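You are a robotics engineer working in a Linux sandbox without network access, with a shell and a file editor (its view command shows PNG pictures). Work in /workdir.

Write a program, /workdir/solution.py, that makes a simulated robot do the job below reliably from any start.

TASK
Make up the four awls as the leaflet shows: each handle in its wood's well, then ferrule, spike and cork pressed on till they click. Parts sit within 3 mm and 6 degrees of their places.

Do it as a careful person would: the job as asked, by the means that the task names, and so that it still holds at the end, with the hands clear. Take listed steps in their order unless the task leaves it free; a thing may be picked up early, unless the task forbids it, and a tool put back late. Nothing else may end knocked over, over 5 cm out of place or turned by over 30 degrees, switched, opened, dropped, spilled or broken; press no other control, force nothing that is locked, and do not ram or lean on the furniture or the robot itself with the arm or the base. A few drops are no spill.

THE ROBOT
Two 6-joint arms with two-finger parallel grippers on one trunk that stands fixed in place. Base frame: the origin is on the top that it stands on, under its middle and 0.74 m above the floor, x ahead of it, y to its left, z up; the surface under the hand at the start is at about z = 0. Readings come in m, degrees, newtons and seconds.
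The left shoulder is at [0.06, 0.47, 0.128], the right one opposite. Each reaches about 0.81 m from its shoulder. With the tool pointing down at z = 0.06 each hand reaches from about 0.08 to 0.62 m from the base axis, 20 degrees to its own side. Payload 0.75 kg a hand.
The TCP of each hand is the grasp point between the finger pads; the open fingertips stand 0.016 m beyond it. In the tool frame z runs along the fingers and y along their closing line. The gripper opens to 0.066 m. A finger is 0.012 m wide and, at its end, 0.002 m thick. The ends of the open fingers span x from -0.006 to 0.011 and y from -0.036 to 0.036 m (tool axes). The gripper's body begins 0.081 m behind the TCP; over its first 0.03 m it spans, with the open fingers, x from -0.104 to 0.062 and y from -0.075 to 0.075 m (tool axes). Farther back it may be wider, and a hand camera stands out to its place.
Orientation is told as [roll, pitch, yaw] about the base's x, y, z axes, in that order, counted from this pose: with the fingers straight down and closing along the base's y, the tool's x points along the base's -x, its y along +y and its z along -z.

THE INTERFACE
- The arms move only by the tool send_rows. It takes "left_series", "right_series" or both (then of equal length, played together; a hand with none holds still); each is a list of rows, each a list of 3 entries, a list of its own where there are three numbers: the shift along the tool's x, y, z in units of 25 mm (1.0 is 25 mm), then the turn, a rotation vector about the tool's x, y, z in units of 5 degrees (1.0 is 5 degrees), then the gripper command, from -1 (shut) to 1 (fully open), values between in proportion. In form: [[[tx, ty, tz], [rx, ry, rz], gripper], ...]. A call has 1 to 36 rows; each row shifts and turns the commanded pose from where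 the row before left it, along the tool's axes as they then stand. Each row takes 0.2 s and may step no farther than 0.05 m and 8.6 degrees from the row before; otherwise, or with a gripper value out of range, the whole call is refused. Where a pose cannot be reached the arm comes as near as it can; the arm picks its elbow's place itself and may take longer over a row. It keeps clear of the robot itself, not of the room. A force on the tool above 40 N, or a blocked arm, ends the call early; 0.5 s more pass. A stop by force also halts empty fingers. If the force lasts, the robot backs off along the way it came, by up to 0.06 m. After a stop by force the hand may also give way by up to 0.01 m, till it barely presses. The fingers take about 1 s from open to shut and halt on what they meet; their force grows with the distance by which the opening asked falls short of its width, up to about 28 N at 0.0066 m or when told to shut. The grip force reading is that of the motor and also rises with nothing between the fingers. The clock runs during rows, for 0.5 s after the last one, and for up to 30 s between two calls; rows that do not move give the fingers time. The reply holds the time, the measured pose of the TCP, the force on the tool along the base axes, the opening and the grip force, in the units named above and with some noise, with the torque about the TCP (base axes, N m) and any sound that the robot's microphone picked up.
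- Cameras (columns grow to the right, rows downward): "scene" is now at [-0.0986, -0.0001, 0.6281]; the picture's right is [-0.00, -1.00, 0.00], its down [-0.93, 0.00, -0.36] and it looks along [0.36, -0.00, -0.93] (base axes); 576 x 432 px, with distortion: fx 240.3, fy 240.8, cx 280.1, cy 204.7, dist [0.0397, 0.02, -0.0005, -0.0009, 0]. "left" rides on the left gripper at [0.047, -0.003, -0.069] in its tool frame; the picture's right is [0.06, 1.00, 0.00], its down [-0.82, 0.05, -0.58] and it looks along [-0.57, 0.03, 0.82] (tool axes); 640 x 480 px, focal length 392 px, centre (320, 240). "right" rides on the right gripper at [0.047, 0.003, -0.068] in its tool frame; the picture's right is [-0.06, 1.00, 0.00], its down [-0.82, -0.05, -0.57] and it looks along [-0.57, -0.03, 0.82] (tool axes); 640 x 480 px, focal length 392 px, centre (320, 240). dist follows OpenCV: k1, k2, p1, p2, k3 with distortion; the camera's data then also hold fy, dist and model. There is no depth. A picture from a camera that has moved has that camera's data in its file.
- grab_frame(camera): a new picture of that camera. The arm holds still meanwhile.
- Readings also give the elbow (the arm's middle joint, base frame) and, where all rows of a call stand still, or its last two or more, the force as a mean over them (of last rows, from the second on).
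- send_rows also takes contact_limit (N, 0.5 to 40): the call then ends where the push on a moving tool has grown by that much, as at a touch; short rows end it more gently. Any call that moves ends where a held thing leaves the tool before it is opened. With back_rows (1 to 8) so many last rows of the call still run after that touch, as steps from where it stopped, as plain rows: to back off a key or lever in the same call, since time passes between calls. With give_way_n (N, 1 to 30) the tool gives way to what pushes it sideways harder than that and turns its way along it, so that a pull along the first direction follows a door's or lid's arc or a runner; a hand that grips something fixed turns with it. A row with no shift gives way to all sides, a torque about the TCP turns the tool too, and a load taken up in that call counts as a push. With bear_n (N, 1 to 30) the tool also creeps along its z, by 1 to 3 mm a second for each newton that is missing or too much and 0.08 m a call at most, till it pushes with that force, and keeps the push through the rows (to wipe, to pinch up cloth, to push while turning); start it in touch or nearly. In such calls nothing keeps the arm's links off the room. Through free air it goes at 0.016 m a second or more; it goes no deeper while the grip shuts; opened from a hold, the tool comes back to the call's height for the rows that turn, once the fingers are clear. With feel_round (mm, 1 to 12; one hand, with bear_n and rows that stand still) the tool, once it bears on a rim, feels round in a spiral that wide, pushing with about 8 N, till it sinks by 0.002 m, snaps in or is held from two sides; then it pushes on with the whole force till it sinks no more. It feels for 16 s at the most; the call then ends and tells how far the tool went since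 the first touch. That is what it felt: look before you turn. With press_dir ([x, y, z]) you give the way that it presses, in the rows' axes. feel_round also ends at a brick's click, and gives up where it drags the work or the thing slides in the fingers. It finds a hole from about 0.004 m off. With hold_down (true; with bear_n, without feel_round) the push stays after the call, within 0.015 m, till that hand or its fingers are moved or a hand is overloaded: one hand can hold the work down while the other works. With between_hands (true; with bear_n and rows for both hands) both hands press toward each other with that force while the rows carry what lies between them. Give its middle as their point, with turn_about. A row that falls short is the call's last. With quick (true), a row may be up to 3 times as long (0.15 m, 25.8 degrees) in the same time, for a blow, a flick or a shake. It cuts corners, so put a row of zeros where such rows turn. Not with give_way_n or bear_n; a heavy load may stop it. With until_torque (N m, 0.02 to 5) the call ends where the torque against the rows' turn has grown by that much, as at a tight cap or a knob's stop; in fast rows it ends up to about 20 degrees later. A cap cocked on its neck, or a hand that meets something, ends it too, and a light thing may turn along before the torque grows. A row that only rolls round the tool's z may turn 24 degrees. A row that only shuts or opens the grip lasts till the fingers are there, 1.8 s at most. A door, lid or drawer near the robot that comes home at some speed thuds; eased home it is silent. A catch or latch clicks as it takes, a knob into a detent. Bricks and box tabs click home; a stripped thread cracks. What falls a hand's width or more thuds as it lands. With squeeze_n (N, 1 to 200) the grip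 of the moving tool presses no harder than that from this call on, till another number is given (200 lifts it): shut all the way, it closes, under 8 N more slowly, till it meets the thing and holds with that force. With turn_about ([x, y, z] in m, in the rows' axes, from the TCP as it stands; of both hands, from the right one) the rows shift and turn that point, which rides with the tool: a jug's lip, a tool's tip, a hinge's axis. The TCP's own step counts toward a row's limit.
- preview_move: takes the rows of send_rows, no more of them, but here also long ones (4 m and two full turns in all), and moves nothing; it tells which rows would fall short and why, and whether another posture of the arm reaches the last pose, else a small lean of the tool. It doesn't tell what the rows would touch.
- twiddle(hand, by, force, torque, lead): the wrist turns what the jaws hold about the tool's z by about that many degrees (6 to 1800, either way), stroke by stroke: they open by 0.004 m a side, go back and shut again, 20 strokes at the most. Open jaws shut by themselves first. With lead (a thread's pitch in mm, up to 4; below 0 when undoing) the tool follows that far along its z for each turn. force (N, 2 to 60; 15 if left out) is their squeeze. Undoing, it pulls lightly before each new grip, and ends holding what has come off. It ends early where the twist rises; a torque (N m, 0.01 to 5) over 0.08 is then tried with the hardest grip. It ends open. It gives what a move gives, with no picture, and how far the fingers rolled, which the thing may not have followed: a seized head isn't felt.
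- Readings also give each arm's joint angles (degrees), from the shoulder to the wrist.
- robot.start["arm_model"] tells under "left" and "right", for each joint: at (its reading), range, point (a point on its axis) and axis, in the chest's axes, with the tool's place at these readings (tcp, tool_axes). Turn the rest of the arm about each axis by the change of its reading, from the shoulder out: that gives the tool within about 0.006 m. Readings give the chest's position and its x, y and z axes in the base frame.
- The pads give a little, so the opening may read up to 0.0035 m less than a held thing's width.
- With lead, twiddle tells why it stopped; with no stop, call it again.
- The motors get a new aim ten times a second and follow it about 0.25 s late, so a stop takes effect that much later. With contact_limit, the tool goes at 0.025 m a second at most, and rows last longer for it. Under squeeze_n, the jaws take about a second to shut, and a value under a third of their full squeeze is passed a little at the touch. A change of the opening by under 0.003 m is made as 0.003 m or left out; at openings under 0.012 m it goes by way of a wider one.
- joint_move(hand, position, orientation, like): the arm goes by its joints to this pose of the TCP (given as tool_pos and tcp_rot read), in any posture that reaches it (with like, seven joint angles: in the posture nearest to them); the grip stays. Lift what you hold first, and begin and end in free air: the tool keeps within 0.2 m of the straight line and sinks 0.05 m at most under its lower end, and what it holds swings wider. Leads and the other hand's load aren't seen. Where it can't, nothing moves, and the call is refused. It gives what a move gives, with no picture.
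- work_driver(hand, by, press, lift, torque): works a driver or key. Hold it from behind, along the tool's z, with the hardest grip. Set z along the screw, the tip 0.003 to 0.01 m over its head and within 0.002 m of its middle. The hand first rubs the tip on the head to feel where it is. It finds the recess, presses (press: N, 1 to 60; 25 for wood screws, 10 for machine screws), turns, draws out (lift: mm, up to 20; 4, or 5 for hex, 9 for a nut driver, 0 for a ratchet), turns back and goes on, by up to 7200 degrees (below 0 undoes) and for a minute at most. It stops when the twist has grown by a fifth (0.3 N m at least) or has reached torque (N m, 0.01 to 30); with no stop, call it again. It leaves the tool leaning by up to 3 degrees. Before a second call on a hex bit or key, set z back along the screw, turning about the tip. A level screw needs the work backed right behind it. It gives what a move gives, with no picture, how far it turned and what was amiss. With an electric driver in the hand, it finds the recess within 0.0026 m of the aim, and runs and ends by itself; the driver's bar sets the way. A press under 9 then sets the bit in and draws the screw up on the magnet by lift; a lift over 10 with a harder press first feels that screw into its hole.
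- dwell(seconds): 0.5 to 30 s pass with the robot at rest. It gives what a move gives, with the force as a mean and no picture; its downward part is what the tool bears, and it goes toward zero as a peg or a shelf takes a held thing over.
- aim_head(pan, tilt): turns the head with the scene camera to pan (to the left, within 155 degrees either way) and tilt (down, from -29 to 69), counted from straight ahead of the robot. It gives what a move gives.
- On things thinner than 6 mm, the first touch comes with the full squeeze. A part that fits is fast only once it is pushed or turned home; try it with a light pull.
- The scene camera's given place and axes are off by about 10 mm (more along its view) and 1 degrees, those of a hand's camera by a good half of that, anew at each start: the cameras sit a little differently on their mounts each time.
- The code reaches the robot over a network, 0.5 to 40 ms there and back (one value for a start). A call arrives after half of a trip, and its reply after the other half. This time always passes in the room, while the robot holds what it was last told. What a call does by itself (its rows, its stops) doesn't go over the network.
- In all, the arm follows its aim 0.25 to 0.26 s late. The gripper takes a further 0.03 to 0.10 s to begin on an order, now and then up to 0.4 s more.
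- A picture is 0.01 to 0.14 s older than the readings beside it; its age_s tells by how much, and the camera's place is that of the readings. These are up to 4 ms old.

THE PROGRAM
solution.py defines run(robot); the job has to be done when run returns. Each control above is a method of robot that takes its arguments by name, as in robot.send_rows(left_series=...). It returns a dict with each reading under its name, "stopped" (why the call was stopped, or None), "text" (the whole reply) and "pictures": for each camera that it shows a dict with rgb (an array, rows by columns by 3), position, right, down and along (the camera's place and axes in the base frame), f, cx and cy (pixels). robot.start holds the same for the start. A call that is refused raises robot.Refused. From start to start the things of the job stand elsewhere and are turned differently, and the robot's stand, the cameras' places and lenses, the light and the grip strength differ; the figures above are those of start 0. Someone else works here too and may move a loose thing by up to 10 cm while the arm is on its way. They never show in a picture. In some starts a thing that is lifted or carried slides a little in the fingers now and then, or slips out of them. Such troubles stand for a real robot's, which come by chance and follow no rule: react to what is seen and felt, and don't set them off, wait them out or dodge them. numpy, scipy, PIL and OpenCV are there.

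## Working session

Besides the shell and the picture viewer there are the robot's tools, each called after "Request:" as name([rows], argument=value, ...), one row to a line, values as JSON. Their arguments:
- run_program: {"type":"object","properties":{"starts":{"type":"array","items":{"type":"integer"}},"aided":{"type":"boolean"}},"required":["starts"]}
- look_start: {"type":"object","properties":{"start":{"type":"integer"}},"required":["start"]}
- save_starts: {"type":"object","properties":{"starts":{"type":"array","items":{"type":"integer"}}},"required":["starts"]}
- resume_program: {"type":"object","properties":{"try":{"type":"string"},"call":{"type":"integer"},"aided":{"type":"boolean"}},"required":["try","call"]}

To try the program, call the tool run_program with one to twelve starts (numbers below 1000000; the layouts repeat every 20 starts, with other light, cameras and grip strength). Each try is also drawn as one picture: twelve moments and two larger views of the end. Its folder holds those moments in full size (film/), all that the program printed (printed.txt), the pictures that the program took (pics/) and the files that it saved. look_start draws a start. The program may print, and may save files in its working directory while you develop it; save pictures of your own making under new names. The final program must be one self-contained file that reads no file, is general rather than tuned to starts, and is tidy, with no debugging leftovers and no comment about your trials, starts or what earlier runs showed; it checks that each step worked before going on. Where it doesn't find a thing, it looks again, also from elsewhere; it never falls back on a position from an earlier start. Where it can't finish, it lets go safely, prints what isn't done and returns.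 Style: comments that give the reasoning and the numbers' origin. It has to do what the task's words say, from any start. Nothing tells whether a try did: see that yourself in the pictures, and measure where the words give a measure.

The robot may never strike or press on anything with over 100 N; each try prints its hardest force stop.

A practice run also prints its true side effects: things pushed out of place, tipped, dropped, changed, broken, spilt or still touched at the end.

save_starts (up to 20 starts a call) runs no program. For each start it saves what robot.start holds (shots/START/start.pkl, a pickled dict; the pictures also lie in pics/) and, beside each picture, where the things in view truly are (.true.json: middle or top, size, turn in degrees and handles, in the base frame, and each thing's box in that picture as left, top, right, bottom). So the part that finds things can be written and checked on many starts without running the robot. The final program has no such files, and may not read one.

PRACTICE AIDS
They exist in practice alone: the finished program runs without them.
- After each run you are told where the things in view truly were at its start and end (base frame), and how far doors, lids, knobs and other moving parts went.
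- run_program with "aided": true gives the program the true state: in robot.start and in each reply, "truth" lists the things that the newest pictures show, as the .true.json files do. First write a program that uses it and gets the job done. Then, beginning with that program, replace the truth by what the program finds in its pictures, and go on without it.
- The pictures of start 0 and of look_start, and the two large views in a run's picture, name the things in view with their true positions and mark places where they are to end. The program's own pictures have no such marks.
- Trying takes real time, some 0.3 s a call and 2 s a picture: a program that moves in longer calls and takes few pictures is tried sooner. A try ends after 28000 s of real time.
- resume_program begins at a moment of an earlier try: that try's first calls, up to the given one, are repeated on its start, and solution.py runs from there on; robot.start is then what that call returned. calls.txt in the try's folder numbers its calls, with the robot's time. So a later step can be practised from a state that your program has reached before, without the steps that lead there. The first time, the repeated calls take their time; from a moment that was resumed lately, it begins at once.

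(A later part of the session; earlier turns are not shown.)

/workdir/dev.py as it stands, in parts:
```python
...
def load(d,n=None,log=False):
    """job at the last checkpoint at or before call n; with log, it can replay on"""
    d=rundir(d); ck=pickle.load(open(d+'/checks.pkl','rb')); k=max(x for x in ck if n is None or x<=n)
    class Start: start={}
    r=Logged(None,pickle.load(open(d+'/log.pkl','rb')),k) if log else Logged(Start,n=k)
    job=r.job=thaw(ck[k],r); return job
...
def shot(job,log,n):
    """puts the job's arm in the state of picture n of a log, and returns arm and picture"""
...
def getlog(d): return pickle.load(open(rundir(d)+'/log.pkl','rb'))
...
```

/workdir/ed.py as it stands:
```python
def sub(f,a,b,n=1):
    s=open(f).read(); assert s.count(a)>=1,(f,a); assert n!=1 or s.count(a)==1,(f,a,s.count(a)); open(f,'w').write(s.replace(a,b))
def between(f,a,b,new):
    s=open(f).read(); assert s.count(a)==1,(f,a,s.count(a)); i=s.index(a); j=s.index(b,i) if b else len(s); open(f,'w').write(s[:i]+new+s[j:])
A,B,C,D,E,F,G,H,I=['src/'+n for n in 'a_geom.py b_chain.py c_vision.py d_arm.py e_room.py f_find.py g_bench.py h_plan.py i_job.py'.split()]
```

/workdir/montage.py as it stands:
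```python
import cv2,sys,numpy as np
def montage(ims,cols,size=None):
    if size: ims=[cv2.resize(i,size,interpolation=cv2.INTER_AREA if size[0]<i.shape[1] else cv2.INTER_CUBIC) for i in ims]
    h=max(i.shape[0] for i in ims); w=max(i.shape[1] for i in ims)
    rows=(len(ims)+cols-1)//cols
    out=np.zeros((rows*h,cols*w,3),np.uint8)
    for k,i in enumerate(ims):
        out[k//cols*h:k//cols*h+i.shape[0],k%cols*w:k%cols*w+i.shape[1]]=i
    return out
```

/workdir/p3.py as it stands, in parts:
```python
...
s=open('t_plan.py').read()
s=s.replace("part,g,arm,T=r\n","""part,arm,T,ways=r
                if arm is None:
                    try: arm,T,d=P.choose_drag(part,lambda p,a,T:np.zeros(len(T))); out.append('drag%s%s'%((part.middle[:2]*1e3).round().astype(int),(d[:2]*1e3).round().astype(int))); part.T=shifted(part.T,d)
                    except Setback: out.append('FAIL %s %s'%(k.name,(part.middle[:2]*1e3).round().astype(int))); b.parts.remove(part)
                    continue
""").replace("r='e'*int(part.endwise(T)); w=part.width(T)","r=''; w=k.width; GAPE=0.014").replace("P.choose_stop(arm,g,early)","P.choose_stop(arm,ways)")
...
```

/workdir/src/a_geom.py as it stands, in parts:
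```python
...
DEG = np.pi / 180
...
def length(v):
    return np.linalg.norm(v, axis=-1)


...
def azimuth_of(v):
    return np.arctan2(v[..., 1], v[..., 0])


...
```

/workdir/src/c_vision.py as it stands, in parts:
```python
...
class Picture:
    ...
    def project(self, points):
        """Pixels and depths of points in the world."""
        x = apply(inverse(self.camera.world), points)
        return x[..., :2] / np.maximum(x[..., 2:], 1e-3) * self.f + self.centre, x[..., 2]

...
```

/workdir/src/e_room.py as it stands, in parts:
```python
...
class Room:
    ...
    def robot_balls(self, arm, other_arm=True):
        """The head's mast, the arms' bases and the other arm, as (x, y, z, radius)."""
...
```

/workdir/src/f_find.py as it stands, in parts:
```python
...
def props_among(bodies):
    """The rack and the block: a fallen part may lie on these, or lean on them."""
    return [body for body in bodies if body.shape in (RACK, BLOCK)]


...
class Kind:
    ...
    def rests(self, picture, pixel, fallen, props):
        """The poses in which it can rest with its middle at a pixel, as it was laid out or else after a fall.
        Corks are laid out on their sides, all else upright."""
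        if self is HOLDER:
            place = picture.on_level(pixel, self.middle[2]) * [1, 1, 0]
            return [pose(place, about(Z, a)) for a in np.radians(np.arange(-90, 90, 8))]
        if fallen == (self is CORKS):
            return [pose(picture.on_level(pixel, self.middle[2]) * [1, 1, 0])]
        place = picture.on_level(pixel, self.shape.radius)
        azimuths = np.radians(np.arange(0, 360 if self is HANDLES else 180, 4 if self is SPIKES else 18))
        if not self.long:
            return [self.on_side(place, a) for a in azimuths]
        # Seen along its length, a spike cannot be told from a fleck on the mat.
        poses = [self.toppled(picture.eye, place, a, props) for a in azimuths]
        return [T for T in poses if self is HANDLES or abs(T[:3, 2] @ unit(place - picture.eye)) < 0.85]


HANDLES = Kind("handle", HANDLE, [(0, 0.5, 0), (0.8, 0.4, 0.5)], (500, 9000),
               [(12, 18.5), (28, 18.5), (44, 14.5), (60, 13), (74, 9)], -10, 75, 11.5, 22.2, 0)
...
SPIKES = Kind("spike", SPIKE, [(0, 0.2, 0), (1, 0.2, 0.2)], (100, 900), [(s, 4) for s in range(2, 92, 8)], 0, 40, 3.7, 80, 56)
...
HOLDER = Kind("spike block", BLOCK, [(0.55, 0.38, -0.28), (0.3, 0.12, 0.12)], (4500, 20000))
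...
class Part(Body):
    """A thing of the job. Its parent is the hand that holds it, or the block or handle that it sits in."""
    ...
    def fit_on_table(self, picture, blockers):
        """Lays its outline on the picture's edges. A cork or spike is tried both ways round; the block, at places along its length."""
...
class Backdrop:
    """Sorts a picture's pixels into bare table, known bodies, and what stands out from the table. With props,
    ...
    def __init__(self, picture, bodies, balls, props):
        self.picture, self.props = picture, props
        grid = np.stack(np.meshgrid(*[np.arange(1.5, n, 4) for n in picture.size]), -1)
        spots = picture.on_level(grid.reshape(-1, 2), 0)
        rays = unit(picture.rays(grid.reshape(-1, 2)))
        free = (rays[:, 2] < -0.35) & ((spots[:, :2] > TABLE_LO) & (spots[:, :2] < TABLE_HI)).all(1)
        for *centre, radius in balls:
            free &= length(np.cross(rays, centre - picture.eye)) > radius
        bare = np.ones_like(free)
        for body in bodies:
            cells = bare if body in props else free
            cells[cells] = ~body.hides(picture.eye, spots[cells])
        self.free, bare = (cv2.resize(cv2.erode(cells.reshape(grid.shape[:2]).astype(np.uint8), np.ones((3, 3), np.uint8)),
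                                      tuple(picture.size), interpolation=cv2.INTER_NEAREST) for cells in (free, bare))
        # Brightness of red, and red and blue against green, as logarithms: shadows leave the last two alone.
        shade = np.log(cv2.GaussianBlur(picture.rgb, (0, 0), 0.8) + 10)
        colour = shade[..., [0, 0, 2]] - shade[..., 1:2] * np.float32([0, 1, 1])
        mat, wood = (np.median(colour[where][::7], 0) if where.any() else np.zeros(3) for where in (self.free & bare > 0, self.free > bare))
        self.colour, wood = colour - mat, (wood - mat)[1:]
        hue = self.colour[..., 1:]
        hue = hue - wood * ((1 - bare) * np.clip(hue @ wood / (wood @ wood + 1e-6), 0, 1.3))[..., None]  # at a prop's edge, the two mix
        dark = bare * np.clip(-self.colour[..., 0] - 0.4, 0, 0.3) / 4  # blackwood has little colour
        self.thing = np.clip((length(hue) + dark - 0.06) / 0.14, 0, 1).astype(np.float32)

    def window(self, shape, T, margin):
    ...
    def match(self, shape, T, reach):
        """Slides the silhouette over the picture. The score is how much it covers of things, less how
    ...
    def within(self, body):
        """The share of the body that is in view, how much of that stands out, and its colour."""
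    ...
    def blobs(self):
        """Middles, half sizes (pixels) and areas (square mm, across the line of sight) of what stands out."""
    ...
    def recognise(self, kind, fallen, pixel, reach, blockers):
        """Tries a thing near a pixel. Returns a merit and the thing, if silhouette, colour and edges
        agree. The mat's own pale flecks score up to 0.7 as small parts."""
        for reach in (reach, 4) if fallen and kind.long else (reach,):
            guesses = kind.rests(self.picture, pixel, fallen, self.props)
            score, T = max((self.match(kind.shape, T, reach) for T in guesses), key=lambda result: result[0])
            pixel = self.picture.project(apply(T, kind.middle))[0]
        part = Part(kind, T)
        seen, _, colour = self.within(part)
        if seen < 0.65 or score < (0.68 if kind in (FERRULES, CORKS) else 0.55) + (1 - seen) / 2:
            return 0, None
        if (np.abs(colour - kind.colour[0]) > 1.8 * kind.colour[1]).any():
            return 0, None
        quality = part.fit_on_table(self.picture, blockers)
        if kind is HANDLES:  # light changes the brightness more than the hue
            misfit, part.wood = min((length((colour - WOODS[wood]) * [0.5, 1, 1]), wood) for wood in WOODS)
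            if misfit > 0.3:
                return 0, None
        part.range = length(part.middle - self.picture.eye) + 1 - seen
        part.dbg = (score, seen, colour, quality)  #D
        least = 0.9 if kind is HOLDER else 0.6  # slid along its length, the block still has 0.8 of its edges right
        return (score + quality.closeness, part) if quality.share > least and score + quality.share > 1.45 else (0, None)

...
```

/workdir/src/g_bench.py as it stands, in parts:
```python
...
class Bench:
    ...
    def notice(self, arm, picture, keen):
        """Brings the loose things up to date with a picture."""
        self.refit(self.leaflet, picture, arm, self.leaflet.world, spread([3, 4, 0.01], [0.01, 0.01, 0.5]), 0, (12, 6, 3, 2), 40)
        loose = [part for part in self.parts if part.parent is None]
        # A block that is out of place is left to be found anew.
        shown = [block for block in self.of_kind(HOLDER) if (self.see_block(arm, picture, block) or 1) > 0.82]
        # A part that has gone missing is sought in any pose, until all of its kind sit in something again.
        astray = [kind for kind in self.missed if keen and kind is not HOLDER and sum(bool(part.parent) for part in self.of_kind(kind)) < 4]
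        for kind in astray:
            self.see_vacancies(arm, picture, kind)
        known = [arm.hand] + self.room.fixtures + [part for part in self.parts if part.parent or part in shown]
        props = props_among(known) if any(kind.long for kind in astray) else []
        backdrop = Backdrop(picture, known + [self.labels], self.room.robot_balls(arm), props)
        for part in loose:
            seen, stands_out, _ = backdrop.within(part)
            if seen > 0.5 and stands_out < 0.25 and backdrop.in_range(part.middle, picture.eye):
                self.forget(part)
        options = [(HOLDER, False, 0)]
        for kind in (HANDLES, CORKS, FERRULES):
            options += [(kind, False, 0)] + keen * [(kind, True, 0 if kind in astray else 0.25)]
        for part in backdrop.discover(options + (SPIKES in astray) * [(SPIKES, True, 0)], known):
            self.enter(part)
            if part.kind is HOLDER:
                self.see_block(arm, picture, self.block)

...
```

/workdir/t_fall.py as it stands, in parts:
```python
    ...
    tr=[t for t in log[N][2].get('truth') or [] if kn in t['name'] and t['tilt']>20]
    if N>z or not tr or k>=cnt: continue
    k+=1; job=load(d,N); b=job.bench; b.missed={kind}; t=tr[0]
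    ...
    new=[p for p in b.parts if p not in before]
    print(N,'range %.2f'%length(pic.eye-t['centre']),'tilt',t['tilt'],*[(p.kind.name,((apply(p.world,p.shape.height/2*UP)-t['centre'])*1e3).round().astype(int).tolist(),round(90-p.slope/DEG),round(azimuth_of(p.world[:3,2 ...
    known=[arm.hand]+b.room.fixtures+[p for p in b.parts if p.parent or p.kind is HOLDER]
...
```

View /workdir/v/a.png

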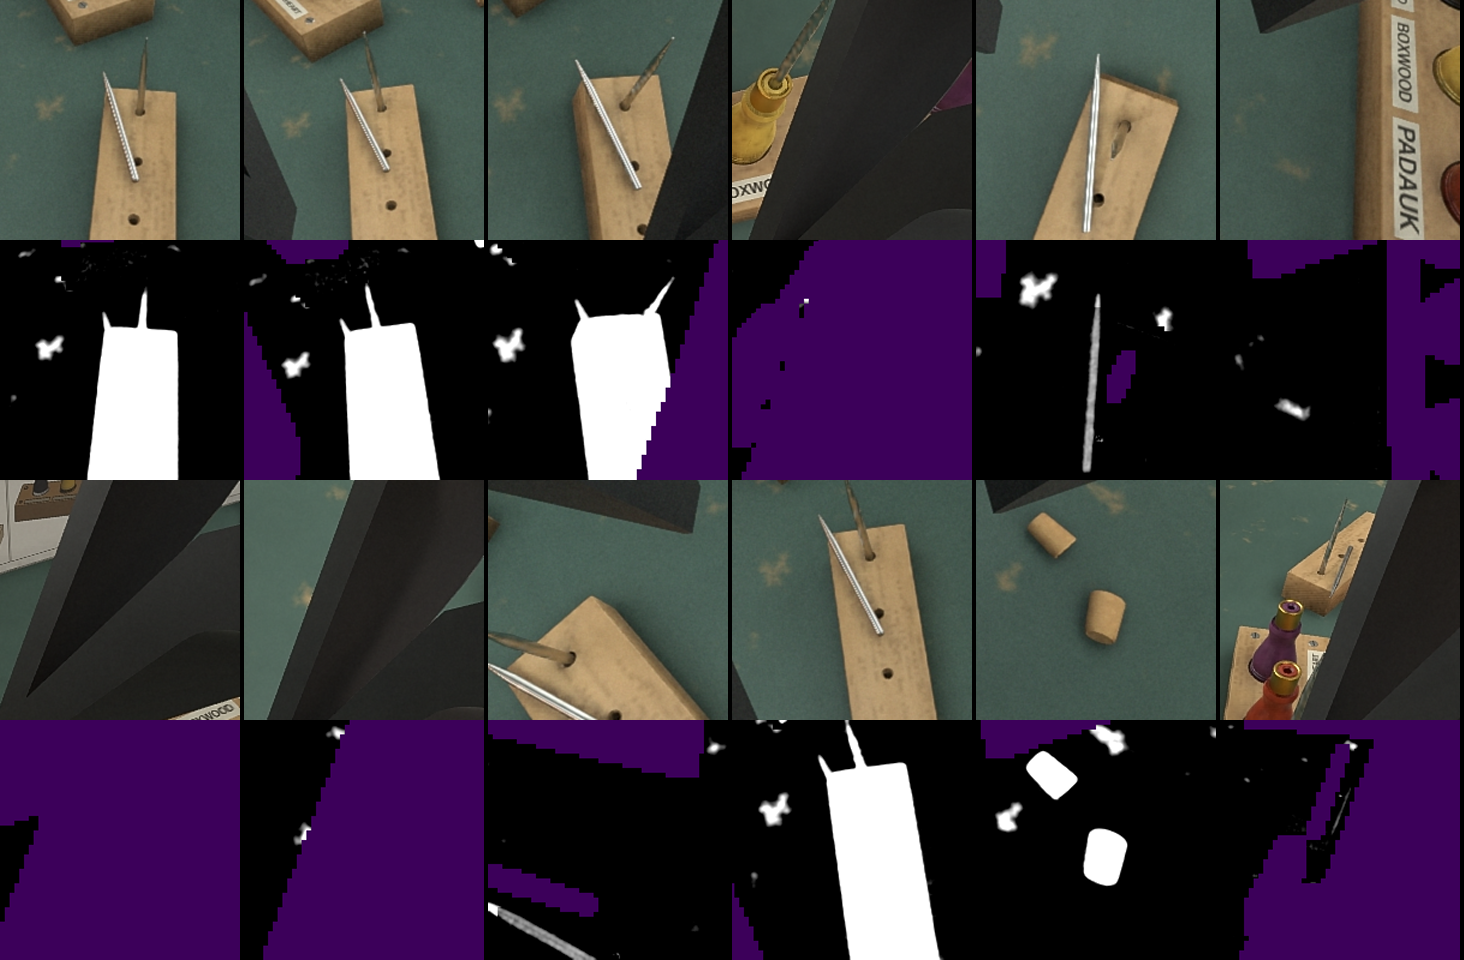

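View /workdir/v/b.png

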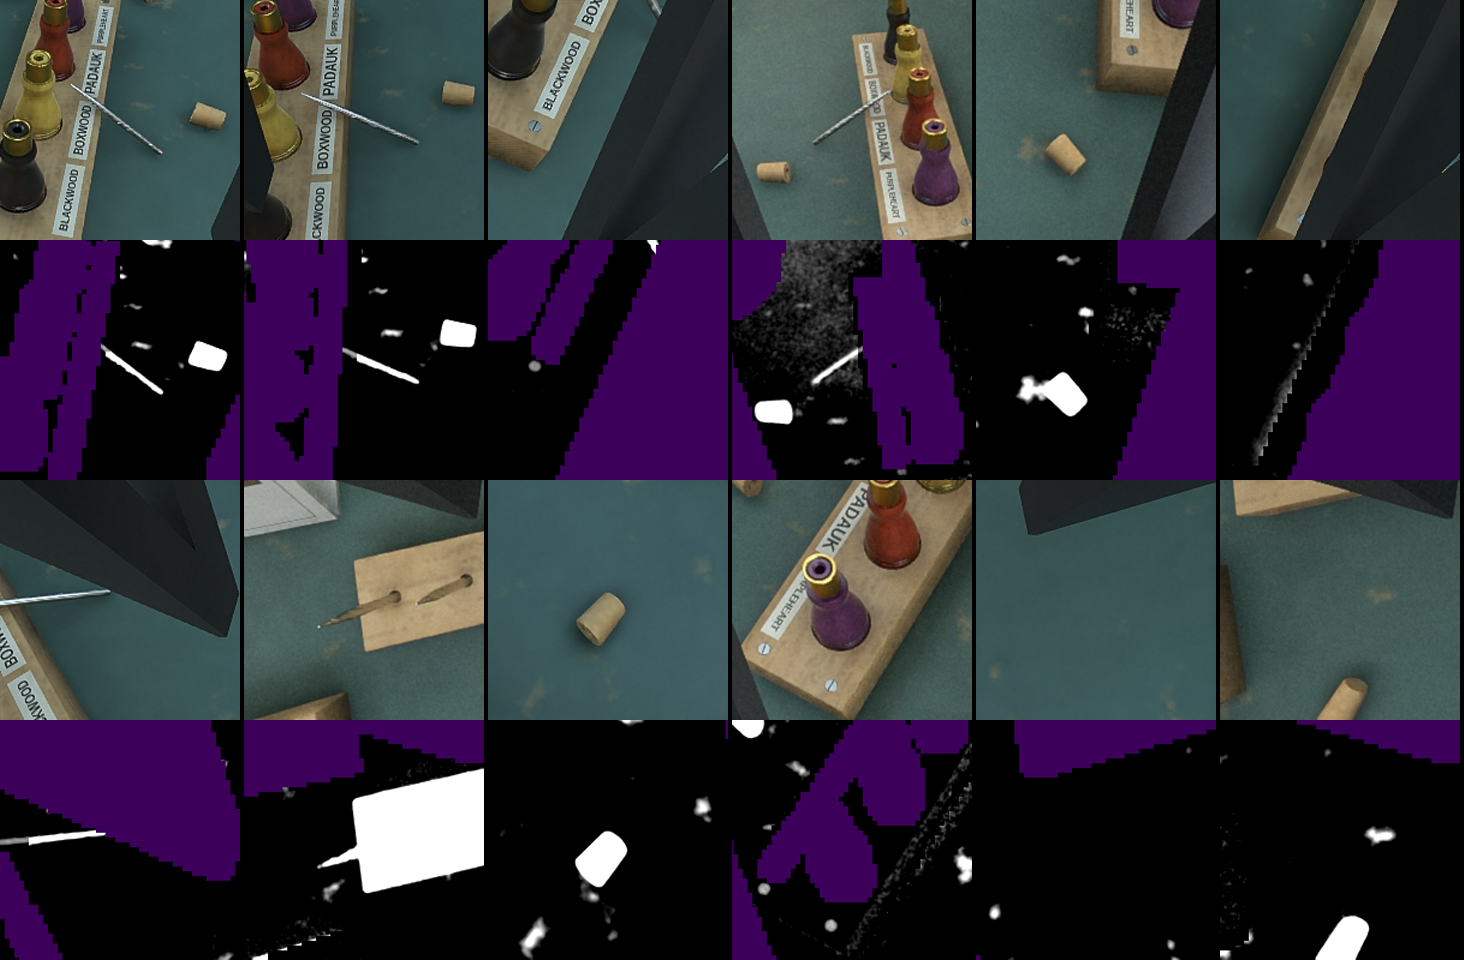

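```bash
cd /workdir && cat > /tmp/e10.py <<'EOF'
from ed import *
sub(G,'''        loose = [part for part in self.parts if part.parent is None]
        # A block''','''        # A block''')
sub(G,'''        for part in loose:
            seen, stands_out, _ = backdrop.within(part)''','''        for part in [part for part in self.parts if part not in known]:
            seen, stands_out, _ = backdrop.within(part)''')
sub(F,'''        hue = hue - wood * ((1 - bare) * np.clip(hue @ wood / (wood @ wood + 1e-6), 0, 1.3))[..., None]  # at a prop's edge, the two mix
        dark = bare * np.clip(-self.colour[..., 0] - 0.4, 0, 0.3) / 4  # blackwood has little colour
        self.thing = np.clip((length(hue) + dark - 0.06) / 0.14, 0, 1).astype(np.float32)
''','''        off_mat = length(hue) + np.clip(-self.colour[..., 0] - 0.4, 0, 0.3) / 4  # blackwood has little colour, but is dark
        off_prop = length(hue - wood * np.clip(hue @ wood / (wood @ wood + 1e-6), 0, 1.3)[..., None])  # at its edge, wood and mat mix
        self.thing = np.clip((np.where(bare, off_mat, 1.5 * off_prop) - 0.06) / 0.14, 0, 1).astype(np.float32)
''')
EOF
PYTHONPATH=. python /tmp/e10.py; sed -i 's/\[round(l\[3\],2) for l/[(round(float(l[3]),2)) for l/' t_fall.py; sed -i 's/if N>z or not tr or k>=cnt: continue/if N>z or not tr or k>=cnt or length(np.array(log[N][2]["pictures"][log[N][1]["camera"]]["position"])-tr[0]["centre"])>0.4: continue/' t_fall.py; python t_fall.py 038_start14 spike 681 900 12 v/a.png > /tmp/a.txt 2>&1 & python t_fall.py 038_start0 spike 435 800 18 v/b.png; wait; cat /tmp/a.txt
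```

```text
441 range 0.37 tilt 57 [0.43]
444 range 0.34 tilt 57 [0.0, 0.0]
458 range 0.40 tilt 57 [0.0]
461 range 0.39 tilt 57 ('spike', [-16, -6, -20], 98, -49, [0.74, 0.91, 0.77, 56.0, 0.51]) [0.0]
469 range 0.26 tilt 57 [0.0, 0.0, 0.0, 0.0]
473 range 0.39 tilt 57 [0.0, 0.0, 0.28]
484 range 0.39 tilt 57 [0.0, 0.0, 0.0]
486 range 0.36 tilt 57 [0.0, 0.0, 0.0]
491 range 0.38 tilt 57 [0.0, 0.0, 0.0, 0.0]
495 range 0.26 tilt 57 [0.0, 0.0, 0.0, 0.0]
497 range 0.22 tilt 57 [0.0, 0.0, 0.0, 0.0]
499 range 0.22 tilt 57 [0.0, 0.0, 0.0, 0.0]
501 range 0.22 tilt 57 [0.0, 0.0, 0.0, 0.0]
507 range 0.21 tilt 57 [0.0, 0.0, 0.0, 0.0]
514 range 0.25 tilt 57 [0.0, 0.0, 0.0]
519 range 0.32 tilt 57 [0.0, 0.0]
521 range 0.26 tilt 57 [0.0, 0.0, 0.0]
530 range 0.29 tilt 57 [0.0, 0.0, 0.0]
t33
686 range 0.32 tilt 90 ('spike', [-2, -3, 0], 90, 76, [0.78, 1.0, 0.94, 82.0, 0.81]) [0.71, 0.47, 0.25]
689 range 0.34 tilt 90 ('spike', [-1, 0, 0], 90, 76, [0.75, 1.0, 1.0, 82.0, 0.91]) [0.54, 0.25]
692 range 0.31 tilt 90 ('spike', [-3, -9, 0], 90, -104, [0.7, 0.95, 0.88, 81.0, 0.62]) [0.16, 0.0, 0.0]
700 range 0.28 tilt 90 ('spike', [-1, -2, 0], 90, 76, [0.82, 1.0, 0.98, 80.0, 0.71]) [0.0, 0.47, 0.0, 0.0]
703 range 0.31 tilt 90 [0.0, 0.0]
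714 range 0.30 tilt 90 ('spike', [3, 16, 0], 90, 76, [0.7, 0.73, 0.86, 36.0, 0.61]) [0.0, 0.0, 0.0]
717 range 0.33 tilt 90 ('spike', [-1, 0, 0], 90, 76, [0.76, 1.0, 1.0, 81.0, 0.91]) [0.6, 0.58, 0.37]
720 range 0.30 tilt 90 [0.0, 0.0, 0.0]
728 range 0.19 tilt 90 ('spike', [-2, -2, 0], 90, 76, [0.82, 1.0, 0.84, 81.0, 0.76]) [0.0, 0.23, 0.0, 0.0]
730 range 0.13 tilt 90 ('spike', [-2, -1, 0], 90, 76, [0.76, 0.83, 0.82, 45.0, 0.75]) [0.0, 0.0, 0.17, 0.0, 0.0]
735 range 0.17 tilt 90 ('spike', [-2, -3, 0], 90, 76, [0.78, 0.78, 0.87, 54.0, 0.72]) [0.0, 0.0, 0.42, 0.27, 0.0, 0.0]
738 range 0.28 tilt 90 [0.0, 0.0, 0.0, 0.0]
t33
```

View /workdir/v/b.png

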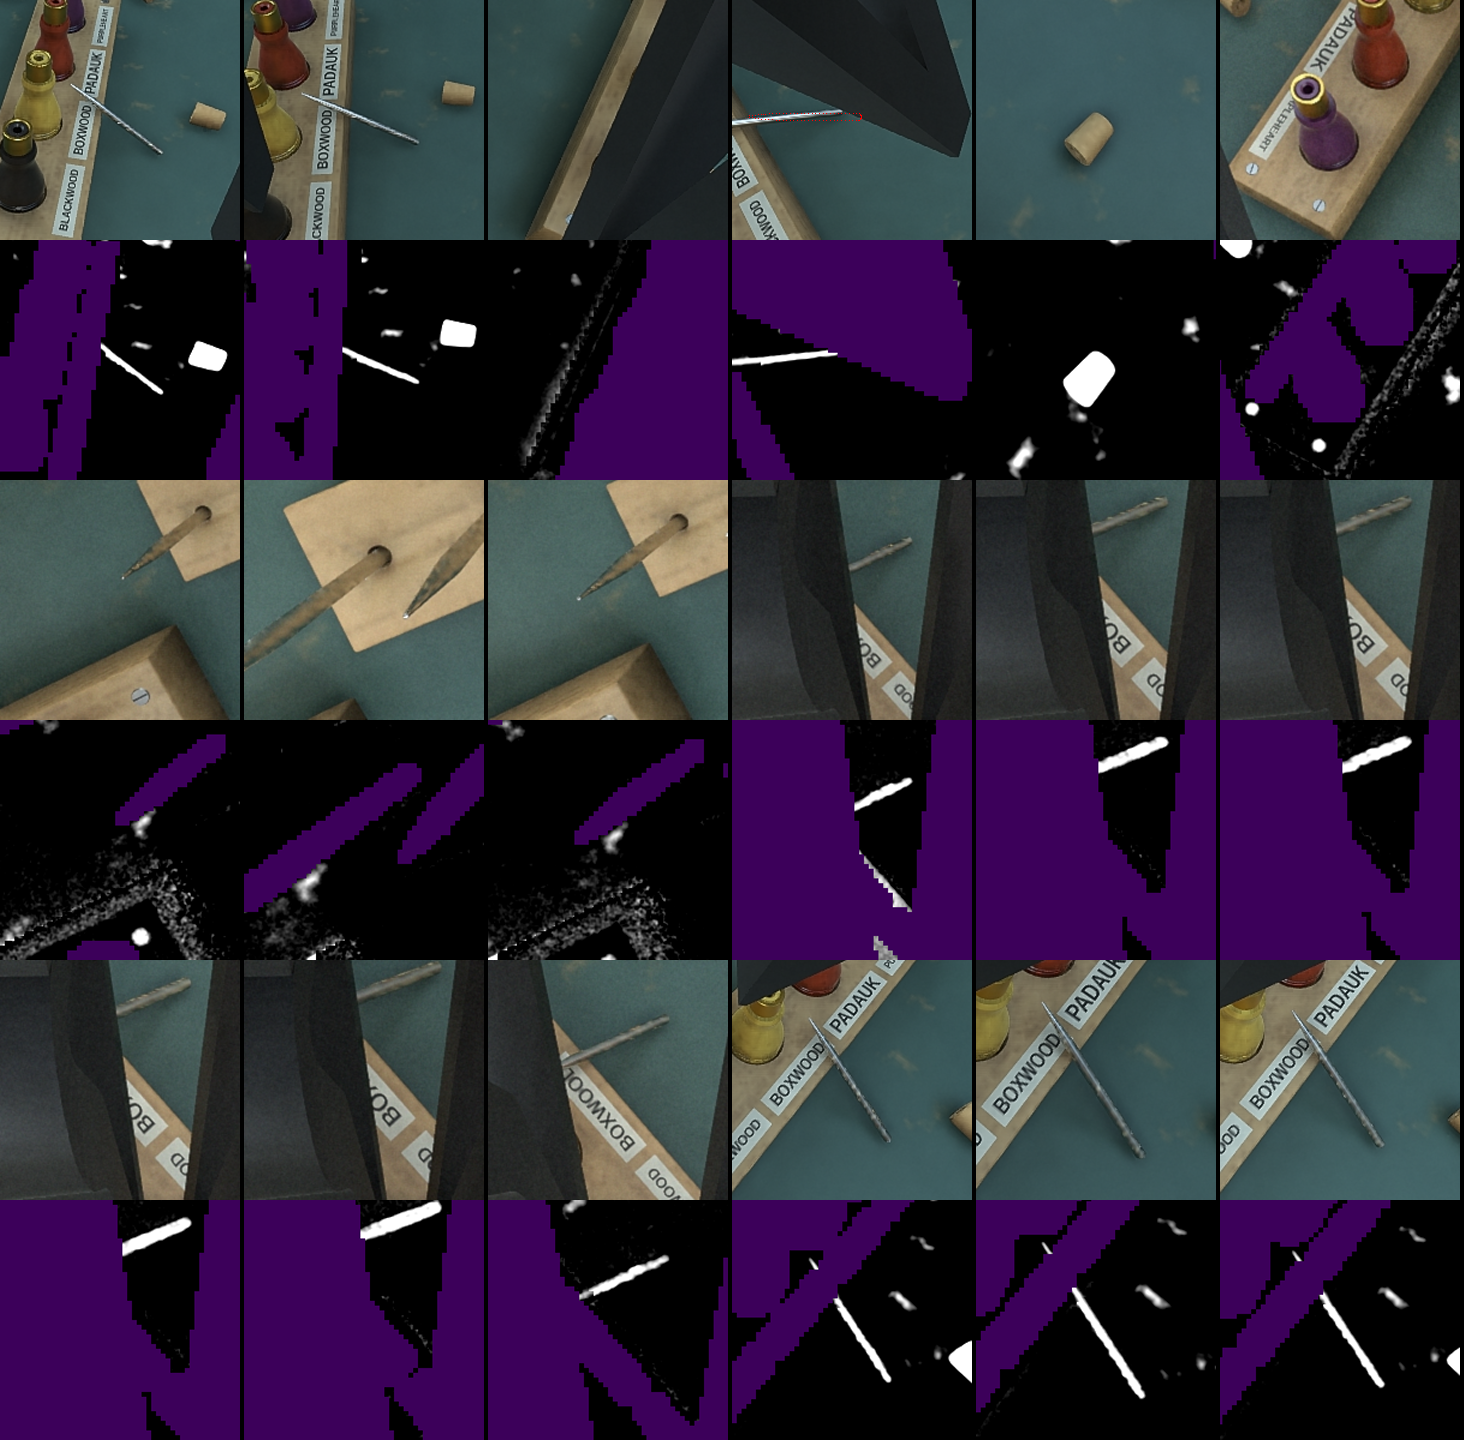

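```bash
cd /workdir && cat > t_f2.py <<'EOF'
from dev import *
import dev
dev.note=lambda *a: None
d='038_start0'; log=getlog(d); kind=SPIKES
for N in (441,444,519,521,530):
    job=load(d,N); b=job.bench; t=[t for t in log[N][2]['truth'] if 'spike' in t['name'] and t['tilt']>20][0]
    for x in b.arms: x.held=None
    arm,pic=shot(job,log,N); known=[arm.hand]+b.room.fixtures+[p for p in b.parts if p.parent or p.kind is HOLDER]
    bd=Backdrop(pic,known+[b.labels],b.room.robot_balls(arm),props_among(known)); c=pic.project(np.array(t['centre']))[0]
    pixel,half,area=min(bd.blobs(),key=lambda x: length(x[0]-c)); print(N,c,pixel,half,area)
    for px,reach in ((pixel,4+half//2),(None,4),(None,4),(c,4)):
        px=pixel if px is None else px
        score,T=max((bd.match(kind.shape,T,reach) for T in kind.rests(pic,px,True,bd.props)),key=lambda r:r[0]); p=Part(kind,T); pixel=pic.project(p.middle)[0]
        w=bd.within(p); q=p.fit_on_table(pic,known)
        print('   %.2f'%score,pixel,'seen %.2f'%w[0],w[2],np.array(q),(p.middle-t['centre'])*1e3,round(p.slope/DEG),round(azimuth_of(p.T[:3,2])/DEG))
EOF
python t_f2.py
```

```text
441 [240.88 313.03] [231.28 304.94] [25 20] 228.04662644126486
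   0.61 [231.28 304.94] seen 0.75 [0.18 0.19 0.00] [ 0.81 81.00  0.74] [-12.47   5.04  -6.57] -27 169
   0.61 [231.28 304.94] seen 0.75 [0.18 0.19 0.00] [ 0.81 81.00  0.74] [-12.47   5.04  -6.57] -27 169
   0.61 [231.28 304.94] seen 0.75 [0.18 0.19 0.00] [ 0.81 81.00  0.74] [-12.47   5.04  -6.57] -27 169
   0.63 [236.88 309.03] seen 0.68 [ 0.28  0.21 -0.01] [ 0.81 81.00  0.63] [-5.29  2.87 -3.93] -31 176
444 [366.08 276.87] [353.27 270.75] [31 14] 238.18151100778036
   0.66 [354.27 270.75] seen 0.73 [ 0.36  0.22 -0.00] [ 0.80 80.00  0.69] [-11.10   4.24  -5.68] -29 171
   0.66 [354.27 270.75] seen 0.73 [ 0.36  0.22 -0.00] [ 0.80 80.00  0.69] [-11.10   4.24  -5.68] -29 171
   0.66 [354.27 270.75] seen 0.73 [ 0.36  0.22 -0.00] [ 0.80 80.00  0.69] [-11.10   4.24  -5.68] -29 171
   0.60 [362.08 274.87] seen 0.63 [0.45 0.24 0.00] [ 0.76 80.00  0.55] [-3.46  0.75 -3.93] -31 174
519 [172.61 126.34] [162.35 108.23] [23 34] 236.284298818925
   0.67 [169.35 118.23] seen 0.74 [ 0.32  0.23 -0.01] [ 0.71 82.00  0.50] [-6.98  2.30 -5.04] -30 174
   0.70 [168.35 118.23] seen 0.75 [ 0.32  0.23 -0.00] [ 0.70 81.00  0.59] [-5.86  1.84 -5.04] -30 175
   0.70 [169.35 119.23] seen 0.74 [ 0.34  0.23 -0.01] [ 0.70 81.00  0.58] [-5.90  1.87 -5.04] -30 175
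   0.69 [171.61 122.34] seen 0.73 [ 0.37  0.24 -0.01] [ 0.65 81.00  0.54] [-3.15  1.26 -3.93] -31 176
521 [136.98 125.11] [124.92 104.09] [30 46] 231.7789244699045
   0.64 [132.92 115.09] seen 0.75 [0.35 0.22 0.01] [ 0.76 80.00  0.59] [-5.94  1.64 -5.04] -30 174
   0.66 [132.92 117.09] seen 0.75 [0.36 0.22 0.01] [ 0.75 80.00  0.59] [-5.95  1.65 -5.04] -30 174
   0.66 [132.92 117.09] seen 0.75 [0.36 0.22 0.01] [ 0.75 80.00  0.59] [-5.95  1.65 -5.04] -30 174
   0.64 [135.98 121.11] seen 0.73 [0.39 0.23 0.00] [ 0.85 81.00  0.60] [ 2.43  0.28 -0.00] 32 -6
530 [154.47 131.92] [143.63 112.97] [26 38] 227.2748798230148
   0.66 [151.63 123.97] seen 0.74 [0.34 0.22 0.00] [ 0.63 81.00  0.51] [-3.16  2.15 -2.08] 29 -8
   0.66 [151.63 125.97] seen 0.74 [0.35 0.22 0.00] [ 0.69 80.00  0.52] [-3.98  1.44 -3.93] -31 175
   0.66 [150.63 123.97] seen 0.74 [0.34 0.22 0.00] [ 0.75 80.00  0.55] [-3.40  1.28 -3.93] -31 175
   0.67 [153.47 127.92] seen 0.72 [ 0.38  0.23 -0.00] [ 0.64 81.00  0.53] [-1.50  1.91 -1.11] 30 -8
```

```bash
cd /workdir && cat > /tmp/e11.py <<'EOF'
from ed import *
sub(F,"np.arange(0, 360 if self is HANDLES else 180, 4 if self is SPIKES else 18)","np.arange(0, 360 if self.long else 180, 4 if self is SPIKES else 18)")
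sub(F,'''        part = Part(kind, T)
        seen, _, colour''','''        score += 0.15 * (kind is SPIKES)  # it is so thin that blur takes off that much
        part = Part(kind, T)
        seen, _, colour''')
EOF
PYTHONPATH=. python /tmp/e11.py;  python t_fall.py 038_start14 spike 681 900 12 v/a.png > /tmp/a.txt 2>&1 & python t_fall.py 038_start0 spike 435 1500 30 v/b.png | grep -E "\(|^t"; wait; cat /tmp/a.txt;  python t_fall.py 038_start13 spike 1281 1857 12 v/a.png > /tmp/a.txt 2>&1 & python t_fall.py 038_start13 ferrule 910 1300 12 v/b.png; wait; cat /tmp/a.txt
```

```text
441 range 0.37 tilt 57 ('spike', [-6, 3, -4], 120, 172, [0.78, 0.69, 0.81, 81.0, 0.65]) [0.43]
444 range 0.34 tilt 57 ('spike', [-10, 4, -5], 119, 171, [0.81, 0.73, 0.8, 80.0, 0.69]) [0.0, 0.0]
461 range 0.39 tilt 57 ('spike', [-8, 4, -4], 63, -13, [0.75, 0.66, 0.95, 39.0, 0.9]) [0.0]
519 range 0.32 tilt 57 ('spike', [-4, 2, -4], 120, 175, [0.85, 0.75, 0.7, 81.0, 0.59]) [0.0, 0.0]
521 range 0.26 tilt 57 ('spike', [-5, 2, -4], 120, 174, [0.81, 0.75, 0.75, 80.0, 0.59]) [0.0, 0.0, 0.0]
530 range 0.29 tilt 57 ('spike', [-3, 1, -3], 121, 175, [0.81, 0.74, 0.69, 80.0, 0.52]) [0.0, 0.0, 0.0]
545 range 0.22 tilt 57 ('spike', [129, 112, -25], 90, -125, [0.91, 0.9, 0.76, 83.0, 0.54]) [0.0, 0.0, 0.53, 0.0]
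547 range 0.18 tilt 57 ('spike', [125, 114, -25], 90, -125, [0.8, 0.76, 0.83, 70.0, 0.55]) [0.0, 0.0, 0.0, 0.0]
563 range 0.30 tilt 57 ('spike', [-8, 2, -5], 119, 173, [0.87, 0.74, 0.65, 81.0, 0.45]) [0.0, 0.0]
565 range 0.24 tilt 57 ('spike', [-21, 5, -9], 113, 170, [0.82, 0.66, 0.83, 58.0, 0.62]) [0.0, 0.0]
575 range 0.26 tilt 57 ('spike', [-9, 3, -5], 119, 173, [0.87, 0.75, 0.82, 74.0, 0.62]) [0.0, 0.0]
t75
686 range 0.32 tilt 90 ('spike', [-2, -3, 0], 90, 76, [0.9, 1.0, 0.94, 82.0, 0.81]) [0.71, 0.47, 0.25]
689 range 0.34 tilt 90 ('spike', [-1, 0, 0], 90, 76, [0.9, 1.0, 1.0, 82.0, 0.91]) [0.54, 0.25]
692 range 0.31 tilt 90 ('spike', [-3, -9, 0], 90, -104, [0.92, 0.95, 0.88, 81.0, 0.63]) [0.16, 0.0, 0.0]
700 range 0.28 tilt 90 ('spike', [-1, -2, 0], 90, 76, [0.97, 1.0, 0.98, 80.0, 0.71]) [0.0, 0.47, 0.0, 0.0]
703 range 0.31 tilt 90 [0.0, 0.0]
714 range 0.30 tilt 90 ('spike', [-2, -5, 0], 90, -104, [0.81, 0.7, 0.88, 34.0, 0.66]) [0.0, 0.0, 0.0]
717 range 0.33 tilt 90 ('spike', [-1, 0, 0], 90, 76, [0.91, 1.0, 1.0, 81.0, 0.91]) [0.6, 0.58, 0.37]
720 range 0.30 tilt 90 [0.0, 0.0, 0.0]
728 range 0.19 tilt 90 ('spike', [-2, -2, 0], 90, 76, [0.97, 1.0, 0.84, 81.0, 0.76]) [0.0, 0.23, 0.0, 0.0]
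730 range 0.13 tilt 90 ('spike', [-5, -14, 0], 90, 76, [0.89, 0.75, 0.7, 46.0, 0.53]) [0.0, 0.0, 0.17, 0.0, 0.0]
735 range 0.17 tilt 90 ('spike', [-2, -3, 0], 90, 76, [0.93, 0.78, 0.87, 54.0, 0.72]) [0.0, 0.0, 0.42, 0.27, 0.0, 0.0]
738 range 0.28 tilt 90 ('spike', [180, 340, -28], 90, -131, [0.77, 0.75, 0.82, 76.0, 0.61]) [0.0, 0.0, 0.0, 0.0]
t54
917 range 0.30 tilt 90 [0.0, 0.0, 0.0]
919 range 0.27 tilt 90 [0.0, 0.0, 0.0]
924 range 0.28 tilt 90 [0.0, 0.0, 0.0]
927 range 0.35 tilt 90 [0.0, 0.0, 0.48]
929 range 0.31 tilt 90 [0.0, 0.0, 0.36]
933 range 0.31 tilt 90 [0.0, 0.0, 0.64]
940 range 0.35 tilt 90 ('ferrule', [-2, 1, -1], 90, 48, [0.99, 1.0, 0.99, 90.0, 0.81]) [0.0, 0.0]
943 range 0.38 tilt 90 [0.0]
945 range 0.33 tilt 90 [0.0, 0.0]
961 range 0.36 tilt 90 ('ferrule', [-3, 0, -1], 90, 46, [0.98, 1.0, 1.0, 86.0, 0.89]) [0.0, 0.0]
964 range 0.31 tilt 90 [0.0, 0.0]
966 range 0.29 tilt 90 [0.0, 0.0]
t11
1281 range 0.22 tilt 90 ('spike', [-3, 2, 0], 90, 27, [0.83, 0.82, 0.92, 50.0, 0.79]) [0.0, 0.0, 0.0, 0.15]
1283 range 0.17 tilt 90 ('spike', [2, 4, 0], 90, 27, [0.74, 0.68, 0.82, 45.0, 0.66]) [0.0, 0.0, 0.0, 0.12]
1288 range 0.21 tilt 90 ('spike', [-3, 2, 0], 90, 27, [0.71, 0.71, 0.93, 44.0, 0.74]) [0.0, 0.0, 0.0, 0.55, 0.19]
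1291 range 0.31 tilt 90 [0.71, 0.2, 0.0, 0.0]
1293 range 0.27 tilt 90 [0.0, 0.0, 0.0, 0.0, 0.0]
1298 range 0.26 tilt 90 [0.0, 0.0, 0.0, 0.0, 0.0]
1306 range 0.29 tilt 90 [0.2, 0.0, 0.0, 0.0]
1309 range 0.33 tilt 90 [0.0, 0.0, 0.0]
1311 range 0.28 tilt 90 [0.0, 0.0, 0.0, 0.0]
1321 range 0.30 tilt 90 [0.0, 0.0, 0.0, 0.0]
1324 range 0.20 tilt 90 [0.0, 0.0, 0.0, 0.0]
1326 range 0.18 tilt 90 [0.0, 0.0, 0.0, 0.0]
t43
```

```bash
cd /workdir && cp v/b.png v/fer.png; sed -i "s/c=pic.project(np.array(t\['centre'\]))\[0\]$/c=pic.project(new[0].middle if new and len(sys.argv)>7 else np.array(t['centre']))[0]/" t_fall.py; python t_fall.py 038_start0 spike 545 547 2 v/a.png 1;  python t_fall.py 038_start14 spike 738 738 2 v/b.png 1; python - <<'EOF'
import cv2,numpy as np
a,b,f=[cv2.imread('/workdir/v/%s.png'%n) for n in ('a','b','fer')]
a[:,488:732]=b[:,:244]; cv2.imwrite('/workdir/v/m.png',np.vstack([a,f]))
EOF
```

```text
545 range 0.22 tilt 57 ('spike', [129, 112, -25], 90, -125, [0.91, 0.9, 0.76, 83.0, 0.54]) [0.0, 0.0, 0.53, 0.0]
547 range 0.18 tilt 57 ('spike', [125, 114, -25], 90, -125, [0.8, 0.76, 0.83, 70.0, 0.55]) [0.0, 0.0, 0.0, 0.0]
t3
738 range 0.28 tilt 90 ('spike', [180, 340, -28], 90, -131, [0.77, 0.75, 0.82, 76.0, 0.61]) [0.0, 0.0, 0.0, 0.0]
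t3
```

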